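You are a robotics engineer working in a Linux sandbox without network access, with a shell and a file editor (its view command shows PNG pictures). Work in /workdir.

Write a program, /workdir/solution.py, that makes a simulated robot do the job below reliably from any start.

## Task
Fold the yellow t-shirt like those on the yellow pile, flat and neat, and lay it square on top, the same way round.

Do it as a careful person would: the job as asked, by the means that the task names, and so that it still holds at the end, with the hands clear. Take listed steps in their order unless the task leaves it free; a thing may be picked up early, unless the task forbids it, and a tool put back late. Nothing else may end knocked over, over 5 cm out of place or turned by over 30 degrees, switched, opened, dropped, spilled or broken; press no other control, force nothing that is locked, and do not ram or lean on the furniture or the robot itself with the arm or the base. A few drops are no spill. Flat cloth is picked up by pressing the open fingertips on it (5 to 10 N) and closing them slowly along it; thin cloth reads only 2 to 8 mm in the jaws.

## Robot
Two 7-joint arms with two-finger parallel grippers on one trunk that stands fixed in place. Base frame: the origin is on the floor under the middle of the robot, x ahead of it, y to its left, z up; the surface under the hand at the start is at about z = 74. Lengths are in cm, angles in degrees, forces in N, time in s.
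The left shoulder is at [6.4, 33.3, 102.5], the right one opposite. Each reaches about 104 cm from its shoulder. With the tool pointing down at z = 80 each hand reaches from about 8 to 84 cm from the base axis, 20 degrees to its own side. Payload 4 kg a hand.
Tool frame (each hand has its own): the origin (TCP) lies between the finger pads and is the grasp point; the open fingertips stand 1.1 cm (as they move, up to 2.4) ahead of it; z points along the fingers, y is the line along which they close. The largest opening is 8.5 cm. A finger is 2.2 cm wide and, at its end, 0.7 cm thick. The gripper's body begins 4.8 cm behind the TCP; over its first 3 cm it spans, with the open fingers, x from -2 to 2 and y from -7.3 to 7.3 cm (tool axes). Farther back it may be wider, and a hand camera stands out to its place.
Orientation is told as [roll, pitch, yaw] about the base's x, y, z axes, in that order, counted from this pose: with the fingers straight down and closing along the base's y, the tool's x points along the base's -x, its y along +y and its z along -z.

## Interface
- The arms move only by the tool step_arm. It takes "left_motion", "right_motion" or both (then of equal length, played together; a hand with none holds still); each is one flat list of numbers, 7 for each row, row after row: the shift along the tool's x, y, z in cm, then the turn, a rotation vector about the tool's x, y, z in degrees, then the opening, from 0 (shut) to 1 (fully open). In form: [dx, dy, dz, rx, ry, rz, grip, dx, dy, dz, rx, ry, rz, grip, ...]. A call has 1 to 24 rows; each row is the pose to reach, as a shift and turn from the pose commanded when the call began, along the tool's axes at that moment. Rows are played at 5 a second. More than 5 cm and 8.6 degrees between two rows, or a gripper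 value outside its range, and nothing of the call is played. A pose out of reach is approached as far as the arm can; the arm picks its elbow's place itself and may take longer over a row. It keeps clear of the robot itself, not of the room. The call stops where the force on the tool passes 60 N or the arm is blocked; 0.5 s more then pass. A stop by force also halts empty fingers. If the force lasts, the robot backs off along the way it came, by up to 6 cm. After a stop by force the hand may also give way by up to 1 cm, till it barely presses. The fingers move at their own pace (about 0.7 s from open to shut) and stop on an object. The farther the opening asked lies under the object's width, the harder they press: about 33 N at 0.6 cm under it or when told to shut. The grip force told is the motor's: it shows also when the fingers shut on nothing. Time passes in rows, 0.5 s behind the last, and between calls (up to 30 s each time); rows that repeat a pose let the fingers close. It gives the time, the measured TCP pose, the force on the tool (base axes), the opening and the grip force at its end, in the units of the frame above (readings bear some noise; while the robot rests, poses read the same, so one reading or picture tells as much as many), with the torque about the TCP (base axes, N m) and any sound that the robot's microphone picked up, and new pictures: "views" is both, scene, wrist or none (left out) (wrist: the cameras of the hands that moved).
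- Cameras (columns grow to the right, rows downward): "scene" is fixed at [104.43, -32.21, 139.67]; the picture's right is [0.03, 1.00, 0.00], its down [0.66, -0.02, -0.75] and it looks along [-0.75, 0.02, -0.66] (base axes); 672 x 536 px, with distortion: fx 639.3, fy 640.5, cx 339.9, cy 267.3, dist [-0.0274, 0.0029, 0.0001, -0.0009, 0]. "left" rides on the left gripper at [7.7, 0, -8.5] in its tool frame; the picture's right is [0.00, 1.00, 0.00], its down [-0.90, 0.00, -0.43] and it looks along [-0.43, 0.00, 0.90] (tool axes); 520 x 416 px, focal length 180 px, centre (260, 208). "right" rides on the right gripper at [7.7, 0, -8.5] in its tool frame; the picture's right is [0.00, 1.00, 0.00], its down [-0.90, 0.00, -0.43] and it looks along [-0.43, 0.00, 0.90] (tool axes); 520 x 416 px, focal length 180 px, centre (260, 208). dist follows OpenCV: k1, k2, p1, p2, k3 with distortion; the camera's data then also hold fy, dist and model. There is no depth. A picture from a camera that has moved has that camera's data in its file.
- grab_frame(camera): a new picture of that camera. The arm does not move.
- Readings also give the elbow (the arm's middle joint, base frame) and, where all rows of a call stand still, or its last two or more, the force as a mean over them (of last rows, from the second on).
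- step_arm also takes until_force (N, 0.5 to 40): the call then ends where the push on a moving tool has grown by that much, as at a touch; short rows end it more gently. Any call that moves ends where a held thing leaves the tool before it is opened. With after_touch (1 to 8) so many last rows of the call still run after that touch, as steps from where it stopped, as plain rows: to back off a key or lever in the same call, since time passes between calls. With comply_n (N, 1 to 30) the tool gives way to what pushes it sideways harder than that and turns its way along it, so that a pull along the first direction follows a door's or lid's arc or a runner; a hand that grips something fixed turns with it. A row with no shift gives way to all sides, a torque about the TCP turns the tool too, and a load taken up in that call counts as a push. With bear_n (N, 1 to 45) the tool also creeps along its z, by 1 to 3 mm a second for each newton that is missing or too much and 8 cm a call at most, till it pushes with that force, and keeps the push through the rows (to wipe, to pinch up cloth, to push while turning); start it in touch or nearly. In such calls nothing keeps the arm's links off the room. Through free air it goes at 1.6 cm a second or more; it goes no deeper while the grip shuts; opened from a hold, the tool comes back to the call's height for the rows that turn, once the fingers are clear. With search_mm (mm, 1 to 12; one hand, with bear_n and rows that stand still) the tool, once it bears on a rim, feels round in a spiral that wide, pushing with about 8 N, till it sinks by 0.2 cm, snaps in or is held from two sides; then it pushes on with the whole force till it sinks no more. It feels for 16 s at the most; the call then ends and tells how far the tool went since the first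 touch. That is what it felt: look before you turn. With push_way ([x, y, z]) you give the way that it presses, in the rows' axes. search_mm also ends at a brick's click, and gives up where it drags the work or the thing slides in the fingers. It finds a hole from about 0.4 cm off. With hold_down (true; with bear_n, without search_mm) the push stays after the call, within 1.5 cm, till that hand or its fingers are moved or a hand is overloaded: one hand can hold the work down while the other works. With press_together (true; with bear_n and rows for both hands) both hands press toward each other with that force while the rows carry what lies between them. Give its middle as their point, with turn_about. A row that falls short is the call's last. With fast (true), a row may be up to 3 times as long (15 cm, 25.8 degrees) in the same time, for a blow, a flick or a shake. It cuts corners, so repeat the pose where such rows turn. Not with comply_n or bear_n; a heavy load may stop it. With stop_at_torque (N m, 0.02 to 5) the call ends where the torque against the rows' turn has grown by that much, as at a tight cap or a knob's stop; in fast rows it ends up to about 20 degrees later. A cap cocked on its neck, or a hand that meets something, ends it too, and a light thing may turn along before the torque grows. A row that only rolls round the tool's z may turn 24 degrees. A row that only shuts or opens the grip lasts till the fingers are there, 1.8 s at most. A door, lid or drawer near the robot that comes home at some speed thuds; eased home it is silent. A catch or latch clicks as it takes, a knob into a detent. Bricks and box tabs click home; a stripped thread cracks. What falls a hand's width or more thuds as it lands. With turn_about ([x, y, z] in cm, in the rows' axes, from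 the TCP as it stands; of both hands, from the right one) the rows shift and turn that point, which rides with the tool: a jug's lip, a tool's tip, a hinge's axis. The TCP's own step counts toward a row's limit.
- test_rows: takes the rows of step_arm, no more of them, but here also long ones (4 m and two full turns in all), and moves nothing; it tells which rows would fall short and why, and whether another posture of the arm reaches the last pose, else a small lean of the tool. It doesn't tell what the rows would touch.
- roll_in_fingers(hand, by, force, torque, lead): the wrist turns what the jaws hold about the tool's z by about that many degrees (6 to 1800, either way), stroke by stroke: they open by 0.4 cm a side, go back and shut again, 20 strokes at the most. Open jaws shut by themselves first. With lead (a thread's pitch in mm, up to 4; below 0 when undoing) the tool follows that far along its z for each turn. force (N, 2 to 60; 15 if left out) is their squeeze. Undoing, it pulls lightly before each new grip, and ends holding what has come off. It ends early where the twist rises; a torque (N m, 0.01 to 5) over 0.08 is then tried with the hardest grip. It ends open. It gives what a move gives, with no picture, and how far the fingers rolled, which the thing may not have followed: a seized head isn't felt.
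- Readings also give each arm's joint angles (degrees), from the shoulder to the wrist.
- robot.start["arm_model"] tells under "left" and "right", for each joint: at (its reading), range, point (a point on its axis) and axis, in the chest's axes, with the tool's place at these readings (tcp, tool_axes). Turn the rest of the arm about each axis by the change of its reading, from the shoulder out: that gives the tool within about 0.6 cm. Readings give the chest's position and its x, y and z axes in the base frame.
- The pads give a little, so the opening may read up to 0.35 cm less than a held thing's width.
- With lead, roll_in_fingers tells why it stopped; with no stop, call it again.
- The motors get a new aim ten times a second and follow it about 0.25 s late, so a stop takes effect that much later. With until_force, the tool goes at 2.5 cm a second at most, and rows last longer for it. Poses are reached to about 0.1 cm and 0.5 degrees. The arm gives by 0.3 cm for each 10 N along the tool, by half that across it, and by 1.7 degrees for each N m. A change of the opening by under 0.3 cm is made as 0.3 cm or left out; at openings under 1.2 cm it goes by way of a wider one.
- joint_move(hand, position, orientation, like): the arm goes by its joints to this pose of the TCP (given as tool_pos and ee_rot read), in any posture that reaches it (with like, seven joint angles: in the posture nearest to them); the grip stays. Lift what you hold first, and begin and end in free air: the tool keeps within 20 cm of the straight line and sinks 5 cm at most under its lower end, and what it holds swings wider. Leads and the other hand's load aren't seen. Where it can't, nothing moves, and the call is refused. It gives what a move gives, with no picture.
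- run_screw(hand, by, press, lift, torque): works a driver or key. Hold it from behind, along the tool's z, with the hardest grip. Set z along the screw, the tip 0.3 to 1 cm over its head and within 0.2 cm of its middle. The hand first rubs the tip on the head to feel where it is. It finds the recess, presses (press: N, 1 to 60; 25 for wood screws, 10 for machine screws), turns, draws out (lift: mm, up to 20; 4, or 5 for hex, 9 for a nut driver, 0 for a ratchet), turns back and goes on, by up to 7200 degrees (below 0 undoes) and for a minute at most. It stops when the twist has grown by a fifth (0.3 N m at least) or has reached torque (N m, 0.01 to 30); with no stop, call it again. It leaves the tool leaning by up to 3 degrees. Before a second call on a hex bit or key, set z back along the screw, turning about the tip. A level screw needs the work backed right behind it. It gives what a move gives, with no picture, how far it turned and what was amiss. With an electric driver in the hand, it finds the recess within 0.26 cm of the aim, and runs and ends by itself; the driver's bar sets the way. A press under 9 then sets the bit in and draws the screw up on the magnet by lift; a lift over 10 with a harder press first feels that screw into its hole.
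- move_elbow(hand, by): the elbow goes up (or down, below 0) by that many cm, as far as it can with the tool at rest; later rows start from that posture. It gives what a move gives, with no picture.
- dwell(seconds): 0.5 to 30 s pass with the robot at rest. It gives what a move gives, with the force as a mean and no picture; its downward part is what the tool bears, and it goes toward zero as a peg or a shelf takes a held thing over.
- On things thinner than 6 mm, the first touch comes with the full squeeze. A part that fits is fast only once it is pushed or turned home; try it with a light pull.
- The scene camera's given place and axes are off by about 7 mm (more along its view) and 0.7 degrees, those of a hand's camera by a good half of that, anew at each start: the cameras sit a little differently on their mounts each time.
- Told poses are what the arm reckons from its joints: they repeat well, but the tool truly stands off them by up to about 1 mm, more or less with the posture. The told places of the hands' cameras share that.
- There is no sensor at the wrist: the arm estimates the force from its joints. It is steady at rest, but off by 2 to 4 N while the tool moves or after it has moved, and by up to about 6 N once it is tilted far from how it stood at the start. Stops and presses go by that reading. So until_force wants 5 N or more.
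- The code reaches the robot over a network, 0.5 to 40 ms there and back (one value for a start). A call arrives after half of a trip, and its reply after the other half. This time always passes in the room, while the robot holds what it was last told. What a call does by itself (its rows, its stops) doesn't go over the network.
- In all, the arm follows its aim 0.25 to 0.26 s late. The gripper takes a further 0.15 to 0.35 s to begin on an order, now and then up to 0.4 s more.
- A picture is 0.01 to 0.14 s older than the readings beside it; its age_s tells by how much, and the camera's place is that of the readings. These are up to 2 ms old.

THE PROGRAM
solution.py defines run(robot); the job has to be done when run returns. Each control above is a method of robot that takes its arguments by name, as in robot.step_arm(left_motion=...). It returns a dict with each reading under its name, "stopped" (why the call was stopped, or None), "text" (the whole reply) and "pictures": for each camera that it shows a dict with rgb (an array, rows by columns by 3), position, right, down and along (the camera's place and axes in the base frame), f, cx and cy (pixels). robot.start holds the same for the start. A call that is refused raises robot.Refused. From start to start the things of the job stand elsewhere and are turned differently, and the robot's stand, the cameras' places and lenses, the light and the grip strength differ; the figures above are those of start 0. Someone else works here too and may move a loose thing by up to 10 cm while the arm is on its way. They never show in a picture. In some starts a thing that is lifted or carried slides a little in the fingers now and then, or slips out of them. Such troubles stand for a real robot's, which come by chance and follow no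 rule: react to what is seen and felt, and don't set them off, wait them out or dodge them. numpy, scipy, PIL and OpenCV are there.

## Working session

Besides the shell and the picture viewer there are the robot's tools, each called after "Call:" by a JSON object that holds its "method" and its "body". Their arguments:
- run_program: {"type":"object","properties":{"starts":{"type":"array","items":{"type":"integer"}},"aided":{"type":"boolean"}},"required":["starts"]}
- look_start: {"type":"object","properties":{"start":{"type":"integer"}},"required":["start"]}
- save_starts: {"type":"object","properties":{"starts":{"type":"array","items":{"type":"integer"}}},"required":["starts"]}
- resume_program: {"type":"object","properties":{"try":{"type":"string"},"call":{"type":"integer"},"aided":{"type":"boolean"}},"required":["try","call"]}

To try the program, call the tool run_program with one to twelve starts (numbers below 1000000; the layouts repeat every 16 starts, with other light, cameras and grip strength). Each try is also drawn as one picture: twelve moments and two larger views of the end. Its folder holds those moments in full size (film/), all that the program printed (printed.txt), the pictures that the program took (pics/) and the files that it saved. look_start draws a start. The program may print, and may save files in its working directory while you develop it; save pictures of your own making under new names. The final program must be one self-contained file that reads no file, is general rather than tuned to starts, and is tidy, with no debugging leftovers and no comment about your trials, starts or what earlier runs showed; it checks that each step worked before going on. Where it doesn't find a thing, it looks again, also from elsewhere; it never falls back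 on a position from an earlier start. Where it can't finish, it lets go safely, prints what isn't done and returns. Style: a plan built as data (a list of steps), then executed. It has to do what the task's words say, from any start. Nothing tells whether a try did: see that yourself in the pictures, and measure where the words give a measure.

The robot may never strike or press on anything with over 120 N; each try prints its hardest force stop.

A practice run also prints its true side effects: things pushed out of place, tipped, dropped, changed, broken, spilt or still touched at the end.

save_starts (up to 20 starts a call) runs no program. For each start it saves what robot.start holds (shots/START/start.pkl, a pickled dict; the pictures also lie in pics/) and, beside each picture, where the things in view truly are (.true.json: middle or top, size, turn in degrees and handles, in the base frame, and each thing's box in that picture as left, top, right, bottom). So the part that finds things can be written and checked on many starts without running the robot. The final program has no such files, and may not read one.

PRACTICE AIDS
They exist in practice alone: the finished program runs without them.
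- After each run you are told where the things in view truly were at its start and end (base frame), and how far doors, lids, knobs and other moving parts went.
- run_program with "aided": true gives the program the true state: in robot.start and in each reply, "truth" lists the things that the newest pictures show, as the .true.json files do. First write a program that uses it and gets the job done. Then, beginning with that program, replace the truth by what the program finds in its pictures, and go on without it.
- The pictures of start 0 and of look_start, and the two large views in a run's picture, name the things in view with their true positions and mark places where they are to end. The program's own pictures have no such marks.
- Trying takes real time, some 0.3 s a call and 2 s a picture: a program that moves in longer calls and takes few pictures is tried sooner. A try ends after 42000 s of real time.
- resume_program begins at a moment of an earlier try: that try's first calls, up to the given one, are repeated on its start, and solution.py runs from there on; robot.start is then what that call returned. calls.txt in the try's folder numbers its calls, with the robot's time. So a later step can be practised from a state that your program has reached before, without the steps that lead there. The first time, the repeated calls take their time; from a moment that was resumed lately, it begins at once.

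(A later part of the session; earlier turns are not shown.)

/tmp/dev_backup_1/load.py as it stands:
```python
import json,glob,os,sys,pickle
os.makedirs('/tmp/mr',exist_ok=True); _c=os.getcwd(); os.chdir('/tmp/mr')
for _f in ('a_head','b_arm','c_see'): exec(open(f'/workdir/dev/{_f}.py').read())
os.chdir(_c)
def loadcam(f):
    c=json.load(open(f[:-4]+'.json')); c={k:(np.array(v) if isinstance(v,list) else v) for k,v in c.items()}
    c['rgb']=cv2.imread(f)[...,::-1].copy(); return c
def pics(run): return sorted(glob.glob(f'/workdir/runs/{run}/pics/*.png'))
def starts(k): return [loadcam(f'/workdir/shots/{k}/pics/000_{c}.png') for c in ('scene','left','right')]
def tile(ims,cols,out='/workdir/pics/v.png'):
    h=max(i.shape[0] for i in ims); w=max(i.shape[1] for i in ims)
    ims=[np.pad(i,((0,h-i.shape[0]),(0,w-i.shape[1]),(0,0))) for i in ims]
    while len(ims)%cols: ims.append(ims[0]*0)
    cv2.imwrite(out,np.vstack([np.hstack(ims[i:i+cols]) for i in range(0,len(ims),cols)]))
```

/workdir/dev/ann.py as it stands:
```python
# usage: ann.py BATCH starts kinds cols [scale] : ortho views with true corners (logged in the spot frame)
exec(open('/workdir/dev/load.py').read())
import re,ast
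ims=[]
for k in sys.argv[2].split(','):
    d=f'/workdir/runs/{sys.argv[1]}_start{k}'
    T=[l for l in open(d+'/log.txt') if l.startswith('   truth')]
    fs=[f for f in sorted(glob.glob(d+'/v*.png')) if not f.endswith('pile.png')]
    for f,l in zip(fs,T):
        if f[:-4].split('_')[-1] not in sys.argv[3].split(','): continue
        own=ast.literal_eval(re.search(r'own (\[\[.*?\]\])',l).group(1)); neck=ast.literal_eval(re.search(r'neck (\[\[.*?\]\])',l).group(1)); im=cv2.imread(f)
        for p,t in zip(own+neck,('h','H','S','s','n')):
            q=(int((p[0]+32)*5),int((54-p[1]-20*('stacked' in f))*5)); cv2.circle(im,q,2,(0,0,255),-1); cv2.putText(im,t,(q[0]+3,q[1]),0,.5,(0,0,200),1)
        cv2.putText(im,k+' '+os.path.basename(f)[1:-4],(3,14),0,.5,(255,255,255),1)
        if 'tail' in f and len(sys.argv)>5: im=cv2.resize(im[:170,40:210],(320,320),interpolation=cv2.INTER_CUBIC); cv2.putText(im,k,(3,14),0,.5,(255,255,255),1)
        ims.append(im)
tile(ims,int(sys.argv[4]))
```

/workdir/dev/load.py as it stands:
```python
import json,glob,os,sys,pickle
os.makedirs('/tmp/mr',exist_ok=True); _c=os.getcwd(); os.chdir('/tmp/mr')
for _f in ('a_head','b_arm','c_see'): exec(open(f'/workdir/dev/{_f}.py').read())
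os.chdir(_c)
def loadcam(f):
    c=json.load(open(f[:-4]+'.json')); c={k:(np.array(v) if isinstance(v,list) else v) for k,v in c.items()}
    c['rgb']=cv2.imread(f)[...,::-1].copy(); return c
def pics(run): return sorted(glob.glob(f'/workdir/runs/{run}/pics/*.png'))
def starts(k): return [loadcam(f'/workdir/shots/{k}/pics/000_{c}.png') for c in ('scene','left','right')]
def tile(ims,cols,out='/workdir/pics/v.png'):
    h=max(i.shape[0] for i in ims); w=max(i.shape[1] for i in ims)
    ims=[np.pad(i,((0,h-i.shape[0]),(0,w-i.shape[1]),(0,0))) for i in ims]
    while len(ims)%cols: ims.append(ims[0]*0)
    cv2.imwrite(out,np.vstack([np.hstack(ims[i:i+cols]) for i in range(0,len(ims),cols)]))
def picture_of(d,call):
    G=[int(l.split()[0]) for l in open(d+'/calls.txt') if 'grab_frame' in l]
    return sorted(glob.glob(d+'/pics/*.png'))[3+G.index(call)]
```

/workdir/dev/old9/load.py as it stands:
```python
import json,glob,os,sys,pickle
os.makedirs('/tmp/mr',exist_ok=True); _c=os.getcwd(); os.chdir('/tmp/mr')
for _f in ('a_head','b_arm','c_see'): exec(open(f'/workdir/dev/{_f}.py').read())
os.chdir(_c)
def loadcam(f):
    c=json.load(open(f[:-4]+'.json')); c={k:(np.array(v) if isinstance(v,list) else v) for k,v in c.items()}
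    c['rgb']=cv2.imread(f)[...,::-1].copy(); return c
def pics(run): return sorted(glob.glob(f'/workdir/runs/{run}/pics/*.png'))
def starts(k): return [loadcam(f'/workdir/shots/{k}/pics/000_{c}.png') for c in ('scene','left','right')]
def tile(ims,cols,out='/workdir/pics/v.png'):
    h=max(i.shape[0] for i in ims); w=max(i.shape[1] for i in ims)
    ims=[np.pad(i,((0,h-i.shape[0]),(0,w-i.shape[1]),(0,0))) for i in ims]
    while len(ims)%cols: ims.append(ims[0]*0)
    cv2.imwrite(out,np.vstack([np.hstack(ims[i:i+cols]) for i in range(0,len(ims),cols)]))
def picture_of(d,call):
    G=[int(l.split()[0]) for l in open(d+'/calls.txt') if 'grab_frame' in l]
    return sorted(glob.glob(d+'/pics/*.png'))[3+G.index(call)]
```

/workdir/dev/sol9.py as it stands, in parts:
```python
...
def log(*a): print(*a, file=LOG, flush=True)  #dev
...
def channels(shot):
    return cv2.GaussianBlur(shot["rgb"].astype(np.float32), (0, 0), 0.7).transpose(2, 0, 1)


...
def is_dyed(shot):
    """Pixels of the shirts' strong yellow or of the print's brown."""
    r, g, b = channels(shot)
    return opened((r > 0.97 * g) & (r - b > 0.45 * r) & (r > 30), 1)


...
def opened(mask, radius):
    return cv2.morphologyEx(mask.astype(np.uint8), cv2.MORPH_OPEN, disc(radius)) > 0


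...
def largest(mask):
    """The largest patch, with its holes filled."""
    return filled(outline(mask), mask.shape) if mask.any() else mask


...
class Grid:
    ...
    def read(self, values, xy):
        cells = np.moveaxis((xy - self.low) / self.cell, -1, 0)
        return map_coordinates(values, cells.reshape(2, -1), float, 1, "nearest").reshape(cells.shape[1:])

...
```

View /workdir/pics/v.png

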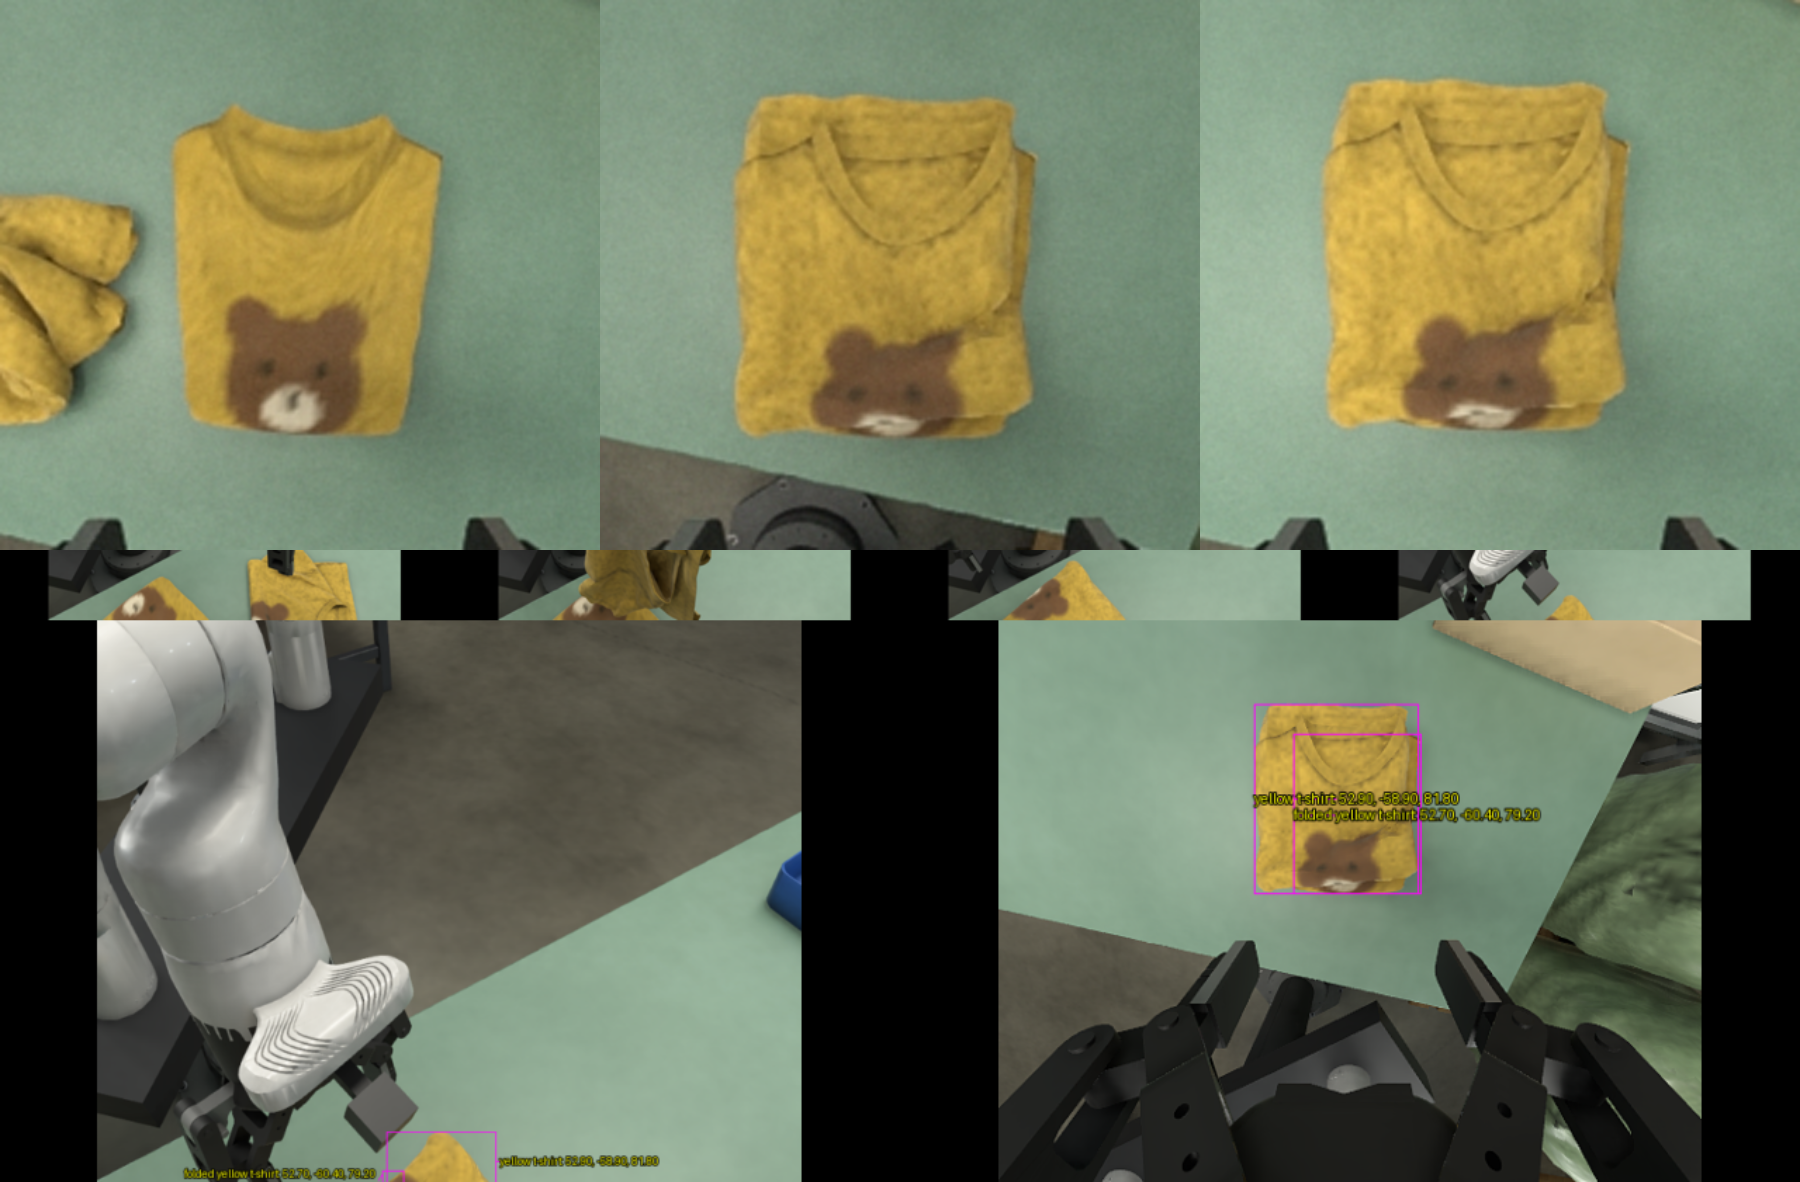

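```bash
cd /workdir; for k in 21 24 25; do echo "--- $k"; grep -A4 -B5 "SHORT\|has slipped\|left the tool" runs/009_start$k/log.txt | grep -v truth | cut -c1-260; done
```

```text
--- 21
   corner [-13.9, 15.3] 18.7
   pinch right at [58.5, -33.9, 75.1] head -1 lean 40 shift 0.0 touch (-0.16, 1.6) F -1.0 7.7 width 0.35 t=124.3
== lay the shirt by its hem t=124.3 call 57
   tauten 17.2 -> 21.9 taut True F [-1.5, -1.0, 0.5] [2.0, 3.9, -0.1] w 0.4 0.35
   SETBACK stopped in row 7 (left hand): the held thing left the tool; the commanded pose is now the measured one
[61] setback t=138.2 
    l: [61.0, -33.5, 89.7] head -59 lean 39 roll -0 F[-0.2, 1.9, -1.5] w0.0 q[60, 60, 34, 51, -54, 42, 39] 
    r: [74.6, -50.3, 89.5] head 60 lean 12 roll 13 F[-0.6, 0.5, -1.3] w0.2 q[-40, 63, -65, 55, 51, 70, 55]
== draw the shirt out t=142.8 call 64
--
[78] laid, turn 23 t=176.7 
    l: [82.1, -19.0, 76.1] head -25 lean 40 roll -0 F[-1.0, -1.2, 0.5] w0.44 q[47, 81, 46, 30, -46, 38, -1] 
    r: [72.8, -66.9, 75.5] head -4 lean 8 roll 0 F[-1.3, 3.2, 0.9] w0.15 q[-38, 78, -50, 29, 48, 75, 12]
   corner [-7.7, -0.9] 31.4
   SHORT clock: 182.8
left_tool_pos: [46.49, -43.43, 81.85]
left_ee_rot: [0.3, 36.1, 118.0]
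left_force: [-1.1, 2.1, -4.6]
left_torque: [-0.53, -0.28, 0.09]
--- 24
== lay the shirt by its hem t=187.6 call 91
   tauten 18.5 -> 21.6 taut True F [-1.2, -4.1, 0.9] [0.0, 5.3, -0.7] w 0.35 0.24
[95] laid, turn 110 t=200.1 
    l: [61.0, -18.2, 75.6] head -23 lean 20 roll -0 F[14.2, 0.9, 1.9] w0.35 q[50, 62, 10, 58, -1, 42, -24] 
    r: [81.5, -19.0, 75.1] head 70 lean 30 roll -1 F[-15.7, 2.7, -1.7] w0.27 q[-12, 81, -52, 33, 24, 65, 66]
   SHORT clock: 203.0
left_tool_pos: [61.68, -17.25, 78.29]
left_ee_rot: [-0.8, 21.5, 157.5]
left_force: [1.9, -2.6, 0.0]
left_torque: [0.62, 0.17, 0.12]
--
left hand out of reac
   SETBACK an arm fell short
[96] setback t=203.0 
    l: [62.5, -17.5, 76.2] head -22 lean 21 roll -1 F[1.9, -2.6, 0.0] w1.35 q[50, 62, 11, 58, 0, 42, -24] 
    r: [80.8, -19.0, 75.0] head 71 lean 29 roll -2 F[-3.0, 2.4, -0.8] w1.35 q[-12, 81, -52, 32, 24, 66, 66]
   SHORT clock: 205.3
left_tool_pos: [57.86, -18.1, 83.99]
left_ee_rot: [-0.8, 21.5, 157.4]
left_force: [0.7, -1.8, -1.8]
left_torque: [0.15, -0.19, 0.07]
--- 25
   pinch right at [90.4, -42.1, 74.8] head -16 lean 24 shift 0.6 touch (-0.06, -0.2) F -0.7 3.5 width 0.36 t=150.6
   tauten 20.0 -> 24.9 taut True F [0.3, 0.9, -0.2] [0.6, 0.2, -0.3] w 0.24 0.24
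[75] laid, turn 7 t=164.6 
    l: [75.2, -19.6, 75.6] head -50 lean 30 roll -0 F[-2.2, 0.7, 1.1] w0.24 q[40, 75, 22, 32, -37, 47, 30] 
    r: [90.9, -37.9, 75.4] head -9 lean 26 roll -0 F[1.4, 2.8, -0.1] w0.0 q[4, 75, 28, 34, -29, 49, 3]
   SETBACK the cloth has slipped from the fingers
[75] setback t=164.6 
    l: [75.2, -19.6, 75.6] head -50 lean 30 roll -0 F[-2.2, 0.7, 1.1] w0.24 q[40, 75, 22, 32, -37, 47, 30] 
    r: [90.9, -37.9, 75.4] head -9 lean 26 roll -0 F[1.4, 2.8, -0.1] w0.0 q[4, 75, 28, 34, -29, 49, 3]
== pick up the shirt t=171.0 call 78
```

```bash
cd /workdir; grep -A14 "SHORT" runs/009_start24/log.txt | head -32 | cut -c1-300; grep -A14 "SHORT" runs/009_start21/log.txt | head -18 | cut -c1-300; grep -B3 -A12 "SHORT" runs/009_start30/log.txt | head -22 | cut -c1-300; for k in 16 17 18 19 21 22 24 25 26 29 30 31; do grep -h TIGHT runs/009_start$k/log.txt | tr '\n' ' '; done
```

```text
   SHORT clock: 203.0
left_tool_pos: [61.68, -17.25, 78.29]
left_ee_rot: [-0.8, 21.5, 157.5]
left_force: [1.9, -2.6, 0.0]
left_torque: [0.62, 0.17, 0.12]
left_width: 1.35
left_grasp_force: 0.1
left_joint angles: [50.1, 61.8, 10.8, 57.6, -0.3, 41.5, -24.1]
left_elbow: [30.21, 4.8, 122.2]
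left hand out of reac
   SETBACK an arm fell short
[96] setback t=203.0 
    l: [62.5, -17.5, 76.2] head -22 lean 21 roll -1 F[1.9, -2.6, 0.0] w1.35 q[50, 62, 11, 58, 0, 42, -24] 
    r: [80.8, -19.0, 75.0] head 71 lean 29 roll -2 F[-3.0, 2.4, -0.8] w1.35 q[-12, 81, -52, 32, 24, 66, 66]
   SHORT clock: 205.3
left_tool_pos: [57.86, -18.1, 83.99]
left_ee_rot: [-0.8, 21.5, 157.4]
left_force: [0.7, -1.8, -1.8]
left_torque: [0.15, -0.19, 0.07]
left_width: 3.24
left_grasp_force: 0.0
left_joint angles: [53.9, 55.0, 11.8, 61.7, 0.5, 44.7, -26.5]
left_elbow: [26.8, 5.42, 126.5]
right_tool_pos: [81.1
== pick up the shirt t=211.2 call 100
   truth own [[-5.3, 1.2, 0.2], [-10.1, 0.3, 0.2], [-9.1, 33.7, 2.1], [-3.8, 25.4, 0.1]] neck [[5.4, 36.5, 0.2]] corners [[6.8, -1.1, 0.2], [6.7, 38.1, 1.1], [-10.0, 33.1, 2.3], [-14.6, 1.1, 0.3]] {'centre': [69.9, -1.3, 75.2], 'top_z': 78.0, 'lies_open': 0.52}
   pinch right at [58.2, -18.4, 74.4] head 16 lean 0 shift 0.0 touch (0.1, 3.0) F 0.1 6.7 width 0.49 t=228.5
== draw the shirt out t=228.5 call 108
   truth own [[-6.2, 1.1, 2.5], [-5.2, -3.2, 6.6], [-3.5, 30.2, 4.1], [-5.4, 24.6, 0.1]] neck [[-3.5, 34.1, 0.2]] corners [[-0.4, -5.7, 7.7], [-1.0, 34.3, 1.0], [-9.8, 32.7, 3.2], [-5.0, -3.6, 7.7]] {'centre': [67.1, -5.5, 77.1], 'top_z': 86.3, 'lies_open': 0.34}
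   SHORT clock: 182.8
left_tool_pos: [46.49, -43.43, 81.85]
left_ee_rot: [0.3, 36.1, 118.0]
left_force: [-1.1, 2.1, -4.6]
left_torque: [-0.53, -0.28, 0.09]
left_width: 3.52
left_grasp_force: 0.0
left_joint angles: [72.9, 70.1, 35.8, 44.6, -49.3, 38.6, 23.0]
left_elbow: [18.32, -4.79, 116.37]
right_tool_pos: 
   SETBACK an arm fell short
[82] setback t=182.8 
    l: [47.1, -44.6, 80.0] head -62 lean 36 roll 0 F[-1.1, 2.1, -4.6] w3.52 q[73, 70, 36, 45, -49, 39, 23] 
    r: [72.8, -67.0, 75.5] head -3 lean 8 roll 0 F[-0.3, 0.5, -0.4] w0.15 q[-38, 78, -50, 29, 48, 75, 12]
== pick up the shirt t=189.1 call 85
== open the shirt out t=53.1 call 27
   tauten 37.2 -> 47.7 taut True F [-1.0, -1.5, 1.6] [3.2, 5.0, 0.3] w 0.53 0.25
   best frame cost 0.6
   SHORT clock: 62.3
left_tool_pos: [54.49, -24.45, 103.22]
left_ee_rot: [8.3, 22.0, 150.3]
left_force: [-0.8, -3.2, 0.5]
left_torque: [-0.06, 0.03, 0.02]
left_width: 0.53
left_grasp_force: 4.9
left_joint angles: [69.8, 65.9, 100.6, 41.0, 88.7, -93.5, -175.7]
left_elbow: [20.6, -2.9, 119.09]
left hand out of
   SETBACK an arm fell short
[30] setback t=62.3 
    l: [55.1, -25.2, 101.1] head -33 lean 22 roll 8 F[-0.8, -3.2, 0.5] w0.53 q[70, 66, 101, 41, 89, -94, -176] 
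    r: [50.1, -72.6, 103.1] head -15 lean 6 roll -1 F[0.9, 5.2, -1.9] w0.25 q[-60, 41, -40, 54, 22, 86, 15]
   SHORT clock: 65.2
left_tool_pos: [54.43, -24.21, 103.77]
left_ee_rot: [8.1, 22.2, 149.8]
left_force: [0.5, 2.0, 0.2]
left_torque: [-0.22, 0.06, -0.18]
   TIGHT 66 3.1    TIGHT 71 1.9    TIGHT 72 -5.9    TIGHT 73 -1.4 
```

```bash
cd /workdir; for k in 22 29 31; do head -1 runs/009_start$k/log.txt; grep -A1 "ON PILE" runs/009_start$k/log.txt | cut -c1-420; grep "held at" runs/009_start$k/log.txt; done; python3 dev/ann.py 009 22,29,31 halved,stacked 3; python3 - <<'EOF'
exec(open('/workdir/dev/load.py').read())
for run,call in (('009_start24',57),('009_start24',9),('009_start29',57),('009_start22',57),('009_start16',48)):
    s=loadcam(picture_of('/workdir/runs/'+run,call)); r,g,b=channels(s)
    red=(r-g)/(np.abs(r-b)+1); m=opened((red>0.45)&(r-b>0.3*r)&(r>40),2); m=largest(m)&m; y=is_dyed(s)&(red<0.35)
    print(run,call,'print',m.sum(),np.median(s['rgb'][m],0),'sat',np.percentile(((r-b)/r)[m],[5,50,95]).round(2),'red',np.percentile(red[m],[5,50,95]).round(2),'yellow',np.median(s['rgb'][y],0),np.percentile(((r-b)/r)[y],[5,50,95]).round(2),np.percentile(red[y],[5,50,95]).round(2))
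EOF
```

```text
start 13 {'half': 22.2, 'outer': 0, 'inner': 4.2, 'step': 0, 'hsweep': 1.5, 'rest': 2.0, 'lsweep': 0.3, 'rsweep': 1.0}
[107] t=219.1 ON PILE x [-12.1, 9.7] y [-11.3, 11.0] half [9.5, 11.7] print off -0.6 -0.2 wrinkles 0.14 overlap [-0.9, 1.1]
   truth own [[-7.3, 9.4, 5.9], [-2.7, 9.4, 6.7], [-2.9, -3.9, 6.3], [-0.2, -3.6, 6.9]] neck [[0.8, 7.6, 8.0]] corners [[9.3, -8.6, 9.4], [7.4, 9.7, 6.6], [-10.1, 9.0, 5.1], [-11.4, -11.0, 7.2]] {'centre': [41.4, -53.9, 81.8], 'top_z': 86.1, 'lies_open': 0.26}
   held at [[-8.8, 26.1], [-8.4, 41.5]] middle 34.2
start 7 {'half': 22.1, 'outer': 0.4, 'inner': 3.3, 'step': 0.7, 'hsweep': 1.5, 'rest': 1.6, 'lsweep': 0.3, 'rsweep': 3.0}
[120] t=233.1 ON PILE x [-11.3, 10.2] y [-12.8, 10.5] half [9.5, 11.8] print off -0.1 -0.2 wrinkles 0.50 overlap [-0.0, -0.2]
   truth own [[-9.7, 9.2, 5.0], [0.9, 6.8, 6.4], [-1.8, -0.7, 6.3], [2.8, 0.7, 8.0]] neck [[-0.5, 7.5, 7.2]] corners [[8.1, -11.4, 9.0], [6.6, 10.0, 7.4], [-11.7, 8.4, 5.2], [-7.9, -11.0, 8.6]] {'centre': [37.4, -62.5, 81.7], 'top_z': 84.7, 'lies_open': 0.27}
   held at [[-8.4, 24.7], [-8.1, 39.6]] middle 33.6
start 0 {'half': 21.9, 'outer': 0.3, 'inner': 2.8, 'step': 0.45, 'hsweep': 0.3, 'rest': 1.6, 'lsweep': 0.3, 'rsweep': 3.0}
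[109] t=219.1 ON PILE x [-11.0, 9.9] y [-12.4, 10.9] half [9.4, 11.8] print off -1.3 0.3 wrinkles 0.29 overlap [-0.9, -0.2]
   truth own [[-5.3, 7.3, 6.4], [-3.8, 2.4, 7.1], [-0.5, -0.0, 6.3], [-0.2, 2.5, 8.5]] neck [[0.4, 9.1, 6.7]] corners [[8.0, 8.6, 6.9], [-9.7, 8.5, 6.0], [-7.4, -11.4, 7.7], [6.7, -8.7, 8.8]] {'centre': [41.3, -54.9, 82.2], 'top_z': 86.4, 'lies_open': 0.26}
   held at [[-8.4, 23.7], [-7.7, 39.3]] middle 32.5
009_start24 57 print 839 [155. 116.  86.] sat [0.4  0.45 0.51] red [0.48 0.56 0.58] yellow [228. 191.  93.] [0.53 0.59 0.63] [0.26 0.27 0.3 ]
009_start24 9 print 1791 [143. 106.  76.] sat [0.41 0.46 0.51] red [0.47 0.54 0.56] yellow [228. 191.  92.] [0.49 0.59 0.62] [0.24 0.27 0.3 ]
009_start29 57 print 746 [110.  79.  51.] sat [0.5  0.53 0.57] red [0.46 0.5  0.52] yellow [173. 140.  57.] [0.59 0.67 0.69] [0.27 0.29 0.3 ]
009_start22 57 print 711 [128.  95.  64.] sat [0.46 0.5  0.54] red [0.47 0.51 0.53] yellow [204. 169.  73.] [0.58 0.64 0.66] [0.25 0.27 0.28]
009_start16 48 print 553 [83. 60. 38.] sat [0.5  0.54 0.59] red [0.46 0.5  0.53] yellow [133. 108.  44.] [0.59 0.67 0.73] [0.25 0.28 0.31]
```

View /workdir/pics/v.png

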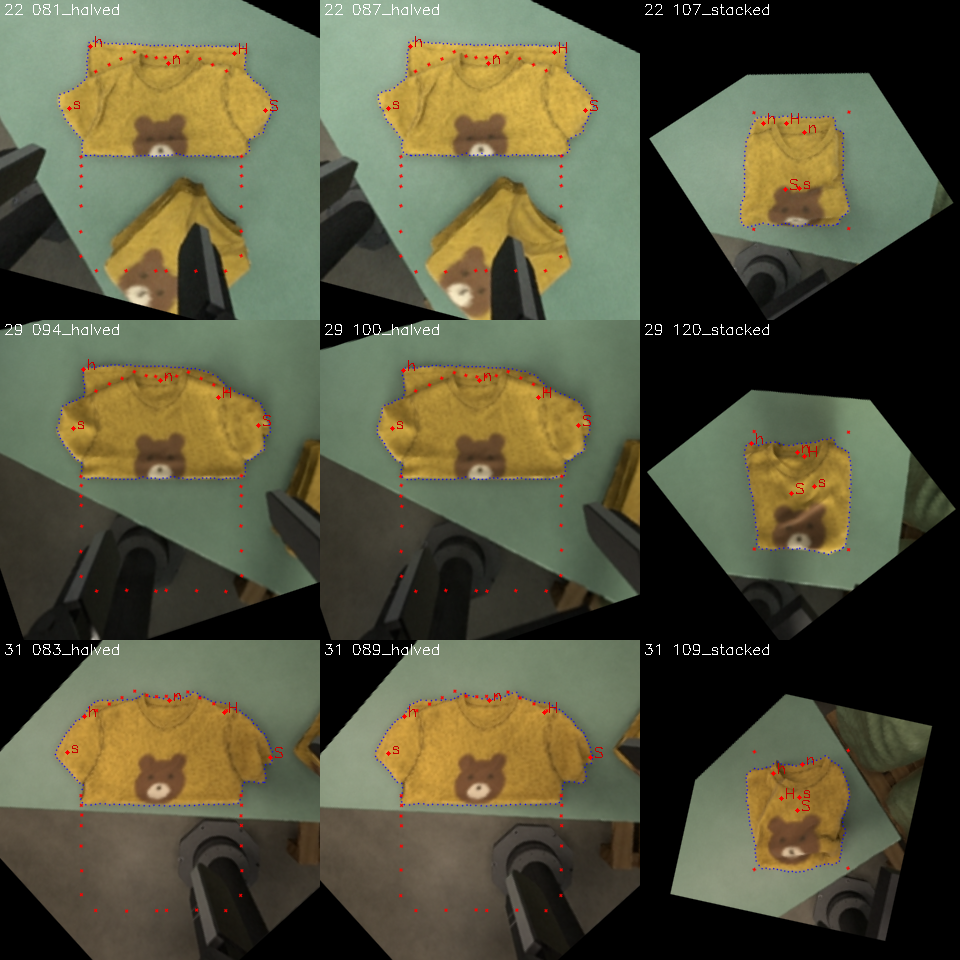

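```bash
cd /workdir; python3 - <<'EOF'
import re,json,glob,ast,numpy as np
for k in (16,17,18,19,21,22,24,25,26,29,30,31):
    L=open(f'runs/009_start{k}/log.txt').read().split('\n')
    T=[t for c in ('scene','left','right') for t in json.load(open(f'shots/{k%16}/pics/000_{c}.true.json'))['things'] if t['name']=='yellow t-shirt']
    first=[l for l in L if l.startswith('   truth')][0]
    c=ast.literal_eval(re.search(r"'centre': (\[.*?\])",first).group(1))
    tops=[(round(float(re.search(r"'top_z': ([0-9.]+)",L[i+1]).group(1))-74,1)) for i,l in enumerate(L) if ('FLAT top 0.2' in l or 'HALVED near' in l)]
    print(k,np.round(np.array(c)-T[0]['centre'],1) if T else None,tops)
EOF
grep -h "pile \[" runs/009_start*/log.txt 2>/dev/null | head -3; cat dev/world.py | cut -c1-220
```

```text
16 [0. 0. 0.] [2.5, 3.5]
17 [0. 0. 0.] []
18 [0. 0. 0.] []
19 [0. 0. 0.] []
21 [0. 0. 0.] []
22 [0. 0. 0.] [3.4, 3.5, 3.5]
24 [0. 0. 0.] []
25 [0. 0. 0.] []
26 [0. 0. 0.] [2.3, 2.6]
29 [0. 0. 0.] [2.5, 3.0, 3.5, 3.5]
30 [0. 0. 0.] []
31 [0. 0. 0.] [2.0, 2.9, 2.9]
[9] t=13.3 pile [43.5, -55.9] -63.1 expected [43.4, -55.3] size [18.3, 22.4] misfit 0.2 top 5.87 truth [([43.2, -55.8, 79.2], -63.0), ([43.3, -56.9, 77.1], -62.0), ([43.6, -56.0, 75.0], -65.0)]
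   PLACES spot [-2.0, 22.4] up 80 cost 1.4; pile [35.0, 19.8] up -17 to [35.0, 19.8] own [0.0, 0.0] cost 0.5 lean 28; early 0.1 late 0.6
[9] t=12.9 pile [43.0, -72.2] -53.6 expected [43.2, -71.5] size [17.4, 21.6] misfit 0.22 top 6.01 truth [([42.7, -72.1, 79.2], -55.0), ([42.7, -73.5, 77.1], -54.0), ([42.7, -72.6, 75.0], -56.0)]
"""Crude single-layer cloth for the mock (no self-collision): checks logic and directions only."""
import numpy as np, cv2, json
from scipy.spatial import Delaunay
HALF=[(0,0),(15.7,0),(15.7,29.5),(22,27.4),(26,35.6),(14.2,41.9),(5.3,44.8),(3,43.3),(0,42.8)]
POLY=np.array(HALF+[(-x,y) for x,y in HALF[-2:0:-1]])
class World:
    def __init__(s,m,T,seed=0,flat=None):
        s.T=T; s.rng=np.random.default_rng(seed); tr=m.start['truth']
        s.piles=[t for t in tr if t['name'].startswith('folded')]; s.pile=max(s.piles,key=lambda t:t['centre'][2])
        sh=[t for t in tr if t['name']=='yellow t-shirt'][0]; c=np.array(sh['centre']); s.uL=T.uv(c)[0]-39
        B=np.vstack([np.linspace(a,b,max(1,round(np.linalg.norm(b-a)/2.4)),endpoint=False) for a,b in zip(POLY,np.roll(POLY,-1,0))])
        G=np.array([(x+1.2*(j%2),y) for j,y in enumerate(np.arange(0,46,2.1)) for x in np.arange(-27.6,27,2.4)])
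        P32=POLY.astype(np.float32); G=G[[cv2.pointPolygonTest(P32,tuple(map(float,g)),True)>1.2 for g in G]]
        s.X=X=np.vstack([B,G]); F=Delaunay(X).simplices
        s.F=F=F[[cv2.pointPolygonTest(P32,tuple(map(float,X[f].mean(0))),True)>0.2 for f in F]]
        E=np.unique(np.sort(np.vstack([F[:,[0,1]],F[:,[1,2]],F[:,[0,2]]]),1),axis=0)
        cols=[]; 
        for e in E[s.rng.permutation(len(E))]:
            for used,l in cols:
                if e[0] not in used and e[1] not in used: used|=set(e); l.append(e); break
            else: cols.append((set(e),[e]))
        s.cols=[(np.array(l)[:,0],np.array(l)[:,1],np.linalg.norm(X[np.array(l)[:,0]]-X[np.array(l)[:,1]],axis=1)) for _,l in cols]
        D=np.linalg.norm(X[:,None]-X[None],axis=2); s.D=D
        s.bi,s.bj=np.where(np.triu((D>3.6)&(D<5.2))); s.bl=D[s.bi,s.bj]
        nk=(np.array(sh['neck'])-c)[:2]; nk/=np.linalg.norm(nk); R=np.array([[nk[1],-nk[0]],nk])
        Y=X-[0,22]; r=np.linalg.norm(Y,axis=1)[:,None]; k=.36+.2*np.exp(-np.linalg.norm(X-[5.3,44.8],axis=1)[:,None]/5)
        s.P=np.c_[c[:2]+(Y*k)@R,76+2*np.sin(X[:,0]*.8)*np.cos(X[:,1]*.7)]
        s.V=s.P*0; s.held={}; s.layer=np.zeros(len(X)); s.k=0; s.last={}; s.frozen=True
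        if flat is not None: s.P=flat(X); s.frozen=False
        s.key=[int(np.argmin(np.linalg.norm(X-p,axis=1))) for p in ((-15.7,0),(15.7,0),(26,35.6),(-26,35.6),(0,42.8))]
    def ground(s,P):
        uv=s.T.uv(P); g=np.where(uv[:,1]>1.2,74.1,1.0); g=np.where(P[:,2]<71,1.0,g)
        c=np.array(s.pile['centre']); a=np.radians(s.pile['yaw']); d=P[:,:2]-c[:2]
        on=(np.abs(d@[np.cos(a),np.sin(a)])<9.6)&(np.abs(d@[-np.sin(a),np.cos(a)])<11.6)&(P[:,2]>78)
        return np.where(on,80.3,g)
    def step(s,m):
        tips={}
        for h in('left','right'):
            p,R=m.pose(h); tips[h]=t=p+R[:,2]*2.0
            if m.w[h]<0.6 and h not in s.held:
                d=np.linalg.norm((s.P-t)*[1,1,.4],axis=1); i=np.where(d<min(2.4,d.min()+.9))[0]
                i=np.where(np.linalg.norm(s.X-[6,43.5],axis=1)<1.8)[0] if s.frozen else i; s.held[h]=(i,(s.P[i]-t)*(0 if s.frozen else .5)); s.frozen&=len(i)==0
        if len(s.held)==2 and min(m.w.values())>1.0 and all(len(v[0]) for v in s.held.values()) and tips['left'][2]<78:
            a,b=(s.X[s.held[h][0]].mean(0) for h in('left','right')); ta,tb=tips['left'][:2],tips['right'][:2]
            if abs(a[1]-b[1])<6 and abs(a[0]-b[0])>18 and a[0]<b[0]:
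                r=(tb-ta)/np.linalg.norm(tb-ta); u=np.array([-r[1],r[0]]); y0=(a[1]+b[1])/2; Y=s.X[:,1]-y0
                halved=15<y0<29
                if halved: Y=np.abs(s.X[:,1]-22.0)-0.3
                s.P=np.c_[(ta+tb)/2+np.outer(s.X[:,0]-(a[0]+b[0])/2,r)+np.outer(Y,u),74.1+0.2*halved*(s.X[:,1]>22)]; s.V*=0; s.layer[:]=0; s.held={}
        for h in('left','right'):
            if m.w[h]>1.5: s.held.pop(h,None)
        c=np.array(s.pile['centre']); a=np.radians(s.pile['yaw']); ex=np.array([np.cos(a),np.sin(a)]); ey=np.array([-ex[1],ex[0]]); t=tips['right']; d=t[:2]-c[:2]
        if t[2]<77 and abs(d@ex)<10.55 and abs(d@ey)<12.55 and 'right' in s.last:
            mv=np.r_[(t-s.last['right'])[:2],0]; s.P[s.P[:,2]>80]+=mv
            for q in s.piles: q['centre']=(np.array(q['centre'])+mv).round(2).tolist()
        if s.frozen or (not s.held and np.abs(s.V).max()<2): s.last=tips; return
        n=18; dt=.02; P=s.P
        for k in range(n):
            s.V=s.V*.93; s.V[:,2]-=981*dt*.8; Q=P+s.V*dt; g=s.ground(P); pen=np.maximum(g-Q[:,2],0)
            d=Q[s.bj]-Q[s.bi]; l=np.linalg.norm(d,axis=1)+1e-9; c=d*(np.minimum(l-s.bl,0)/l*.004)[:,None]
            for a in range(3): Q[:,a]+=np.bincount(s.bi,c[:,a],len(Q))-np.bincount(s.bj,c[:,a],len(Q))
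            for it in range(4):
                for h,(i,off) in s.held.items():
                    if len(i):
                        t=s.last.get(h,tips[h])+(tips[h]-s.last.get(h,tips[h]))*(k+1)/n; Q[i]=t+off
                        r=Q-t; l=np.linalg.norm(r,axis=1)+1e-9; L=s.D[i].min(0)+1.2; Q-=r*(np.maximum(l-L,0)/l)[:,None]
                for i,j,L in s.cols:
                    d=Q[j]-Q[i]; l=np.sqrt((d*d).sum(1))+1e-9; c=d*((l-L)/l*.5)[:,None]; Q[i]+=c; Q[j]-=c
            on=Q[:,2]<g; d=(Q-P)[:,:2]; l=np.linalg.norm(d,axis=1)+1e-9
            Q[:,:2]-=d*(on*np.minimum(1,.7*np.maximum(pen,g-Q[:,2])/l))[:,None]; Q[:,2]=np.maximum(Q[:,2],g)
            s.V=(Q-P)/dt; P=Q
        s.P=P; s.k+=1; s.layer[P[:,2]>g+.8]=s.k; s.last=tips
    def taut(s,m):
        i,j=(s.held[h][0] for h in('left','right'))
        return len(i)*len(j)>0 and np.linalg.norm(s.last['left']-s.last['right'])>np.linalg.norm(s.X[i].mean(0)-s.X[j].mean(0))+.5
    def truth(s):
        K=s.P[s.key].round(1).tolist()
        return [{'name':'yellow t-shirt','centre':s.P.mean(0).round(1).tolist(),'own_corners':K[:4],'neck':K[4],'corners':K[:4],'top_z':s.P[:,2].max(),'lies_open':0}]+s.piles
    def width(s,h,w): return 0.46 if h in s.held and len(s.held[h][0]) else w
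    def paint(s,im,cam,P,X,F,order):
        d=P-cam['position']; z=d@cam['along']; uv=np.c_[d@cam['right'],d@cam['down']]/np.maximum(z,.1)[:,None]*cam['f']+[cam['cx'],cam['cy']]
        for f in F[order]:
            if z[f].min()<3: continue
            n=np.cross(P[f[1]]-P[f[0]],P[f[2]]-P[f[0]]); e1,e2=X[f[1]]-X[f[0]],X[f[2]]-X[f[0]]
            front=(n@(cam['position']-P[f[0]]))*(e1[0]*e2[1]-e1[1]*e2[0])>0; c=X[f].mean(0); col=(200,160,50)
            if front and (np.hypot(c[0],c[1]-26)<5 or np.hypot(abs(c[0])-3.6,c[1]-30.8)<1.7): col=(130,88,55)
            if front and np.hypot(c[0],c[1]-23.8)<2.1: col=(220,205,175)
            cv2.fillConvexPoly(im,(uv[f]*16).astype(np.int32),col,cv2.LINE_8,4)
    def render(s,cam):
        x,y=np.meshgrid((np.arange(520)-260)/180.5,(np.arange(416)-208)/180.5)
        d=cam['along']+x[...,None]*cam['right']+y[...,None]*cam['down']; t=(74-cam['position'][2])/np.minimum(d[...,2],-1e-3)
        uv=s.T.uv(cam['position']+t[...,None]*d); im=np.zeros((416,520,3),np.uint8)+np.uint8([80,76,70])
        im[(uv[...,1]>1.2)&(uv[...,1]<78)&(uv[...,0]>s.uL-26)&(uv[...,0]<s.uL+104)]=(120,160,135)
        im[(uv[...,1]>9)&(uv[...,1]<42)&(uv[...,0]>s.uL-24)&(uv[...,0]<s.uL)]=(40,70,160)
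        c=np.array(s.pile['centre']); a=np.radians(s.pile['yaw']); ex=np.array([np.cos(a),np.sin(a),0]); ey=np.array([-ex[1],ex[0],0])
        X=s.X.copy(); F=s.F[(np.abs(X[s.F].mean(1)[:,0])<9.9)&(X[s.F].mean(1)[:,1]>21.4)]; X[:,0]=X[:,0].clip(-8.6,8.6); X[:,1]=X[:,1].clip(22.8,43.8)
        for z in (74.5,76,77.5,79,80.2): s.paint(im,cam,np.array([c[0],c[1],z])+X[:,:1]*ex+(X[:,1:]-33.35)*ey,s.X,F,np.arange(len(F)))
        s.paint(im,cam,s.P+[0,0,.2],s.X,s.F,np.argsort(s.layer[s.F].mean(1)+s.P[s.F,2].mean(1)))
        im[335:]=25; im[240:,:180]=25; im[240:,340:]=25
        return cv2.GaussianBlur(im,(0,0),.6)
    def top(s):
        cam=dict(position=s.T.at(15,25,75),right=s.T.u,down=-s.T.v,along=np.array([0,0,-1.]),f=180.5,cx=260,cy=208)
        return s.render(cam)[130:290,120:400]
```

```bash
cd /workdir; python3 - <<'EOF'
import re,collections
rows=[]
for k in (16,17,21,22,24,25,26,29,30,31):
    T=[float(l.split()[1]) for l in open(f'runs/009_start{k}/calls.txt') if 'step_arm' in l]
    P=collections.defaultdict(list)
    for l in open(f'runs/009_start{k}/log.txt'):
        m=re.search(r'pinch (\w).*shift ([0-9.]+).*width ([0-9.]+) t=([0-9.]+)',l)
        if m: P[float(m.group(4))].append((float(m.group(2)),float(m.group(3))))
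    for t,v in P.items():
        i=min(range(len(T)),key=lambda i:abs(T[i]-t)); rows.append((max(s for s,w in v),len(v),[round(T[j]-T[j-1],1) for j in range(i-4,i+1)],[w for s,w in v]))
rows.sort()
import numpy as np
z=[r for r in rows if r[0]==0]; print('zero shift',len(z),sorted(r[2][-1] for r in z)); print(np.mean([r[2] for r in z],0))
for r in rows:
    if r[0]>0: print(r)
EOF
```

```text
zero shift 53 [2.5, 2.7, 2.8, 2.8, 2.9, 3.0, 3.0, 3.1, 3.2, 3.2, 3.3, 3.3, 3.4, 3.5, 3.5, 3.5, 3.5, 3.5, 3.9, 7.0, 7.1, 7.2, 7.4, 7.5, 7.7, 7.7, 7.7, 7.8, 7.8, 7.8, 7.9, 7.9, 7.9, 8.0, 8.0, 8.0, 8.0, 8.0, 8.0, 8.0, 8.1, 8.1, 8.1, 8.1, 8.1, 8.1, 8.2, 8.2, 8.3, 8.3, 8.3, 8.3, 8.6]
[2.10566038 1.25471698 1.67169811 0.73018868 6.22264151]
(0.2, 2, [3.1, 1.1, 1.5, 0.7, 8.2], [0.34, 0.3])
(0.5, 2, [3.1, 1.6, 1.5, 0.7, 3.6], [0.29, 0.32])
(0.7, 2, [3.0, 0.9, 1.6, 0.7, 6.5], [0.34, 0.46])
(0.7, 2, [3.0, 1.6, 1.4, 0.7, 6.6], [0.24, 0.4])
(1.0, 2, [3.0, 1.0, 1.5, 0.7, 7.7], [0.49, 0.27])
(1.1, 2, [2.9, 1.6, 1.5, 0.8, 3.3], [0.27, 0.23])
(1.2, 1, [1.5, 0.8, 1.4, 0.7, 2.2], [0.25])
(1.2, 2, [2.8, 1.7, 1.4, 0.8, 7.5], [0.27, 0.21])
(1.2, 2, [2.9, 1.7, 1.5, 0.7, 7.5], [0.24, 0.2])
(1.2, 2, [3.0, 1.7, 1.4, 0.7, 7.5], [0.12, 0.28])
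(1.2, 2, [3.3, 1.7, 1.5, 0.7, 7.7], [0.4, 0.27])
(1.3, 2, [2.4, 1.0, 1.4, 0.7, 7.7], [0.52, 0.64])
(1.3, 2, [2.4, 1.7, 1.5, 0.7, 7.5], [0.19, 0.27])
(1.3, 2, [2.7, 1.6, 1.5, 0.7, 3.7], [0.29, 0.29])
(1.3, 2, [2.9, 1.7, 1.5, 0.7, 3.9], [0.23, 0.23])
(1.3, 2, [3.0, 1.1, 1.3, 0.8, 2.4], [0.22, 0.22])
(1.3, 2, [3.0, 1.8, 1.4, 0.7, 8.3], [0.28, 0.36])
(1.3, 2, [3.2, 1.7, 1.6, 0.7, 3.5], [0.27, 0.32])
(1.3, 2, [3.5, 1.7, 1.4, 0.8, 7.1], [0.33, 0.45])
(1.3, 2, [5.3, 1.7, 1.4, 0.7, 7.5], [0.35, 0.45])
(1.4, 2, [2.7, 1.7, 1.4, 0.7, 8.2], [0.28, 0.32])
(1.4, 2, [3.0, 1.7, 1.4, 0.7, 3.1], [0.36, 0.24])
(1.5, 2, [2.9, 0.9, 1.6, 0.7, 7.5], [0.21, 0.36])
(1.6, 2, [2.7, 1.7, 1.4, 0.7, 7.4], [0.3, 0.34])
(2.9, 2, [3.0, 1.0, 1.6, 0.7, 7.2], [0.29, 0.58])
```

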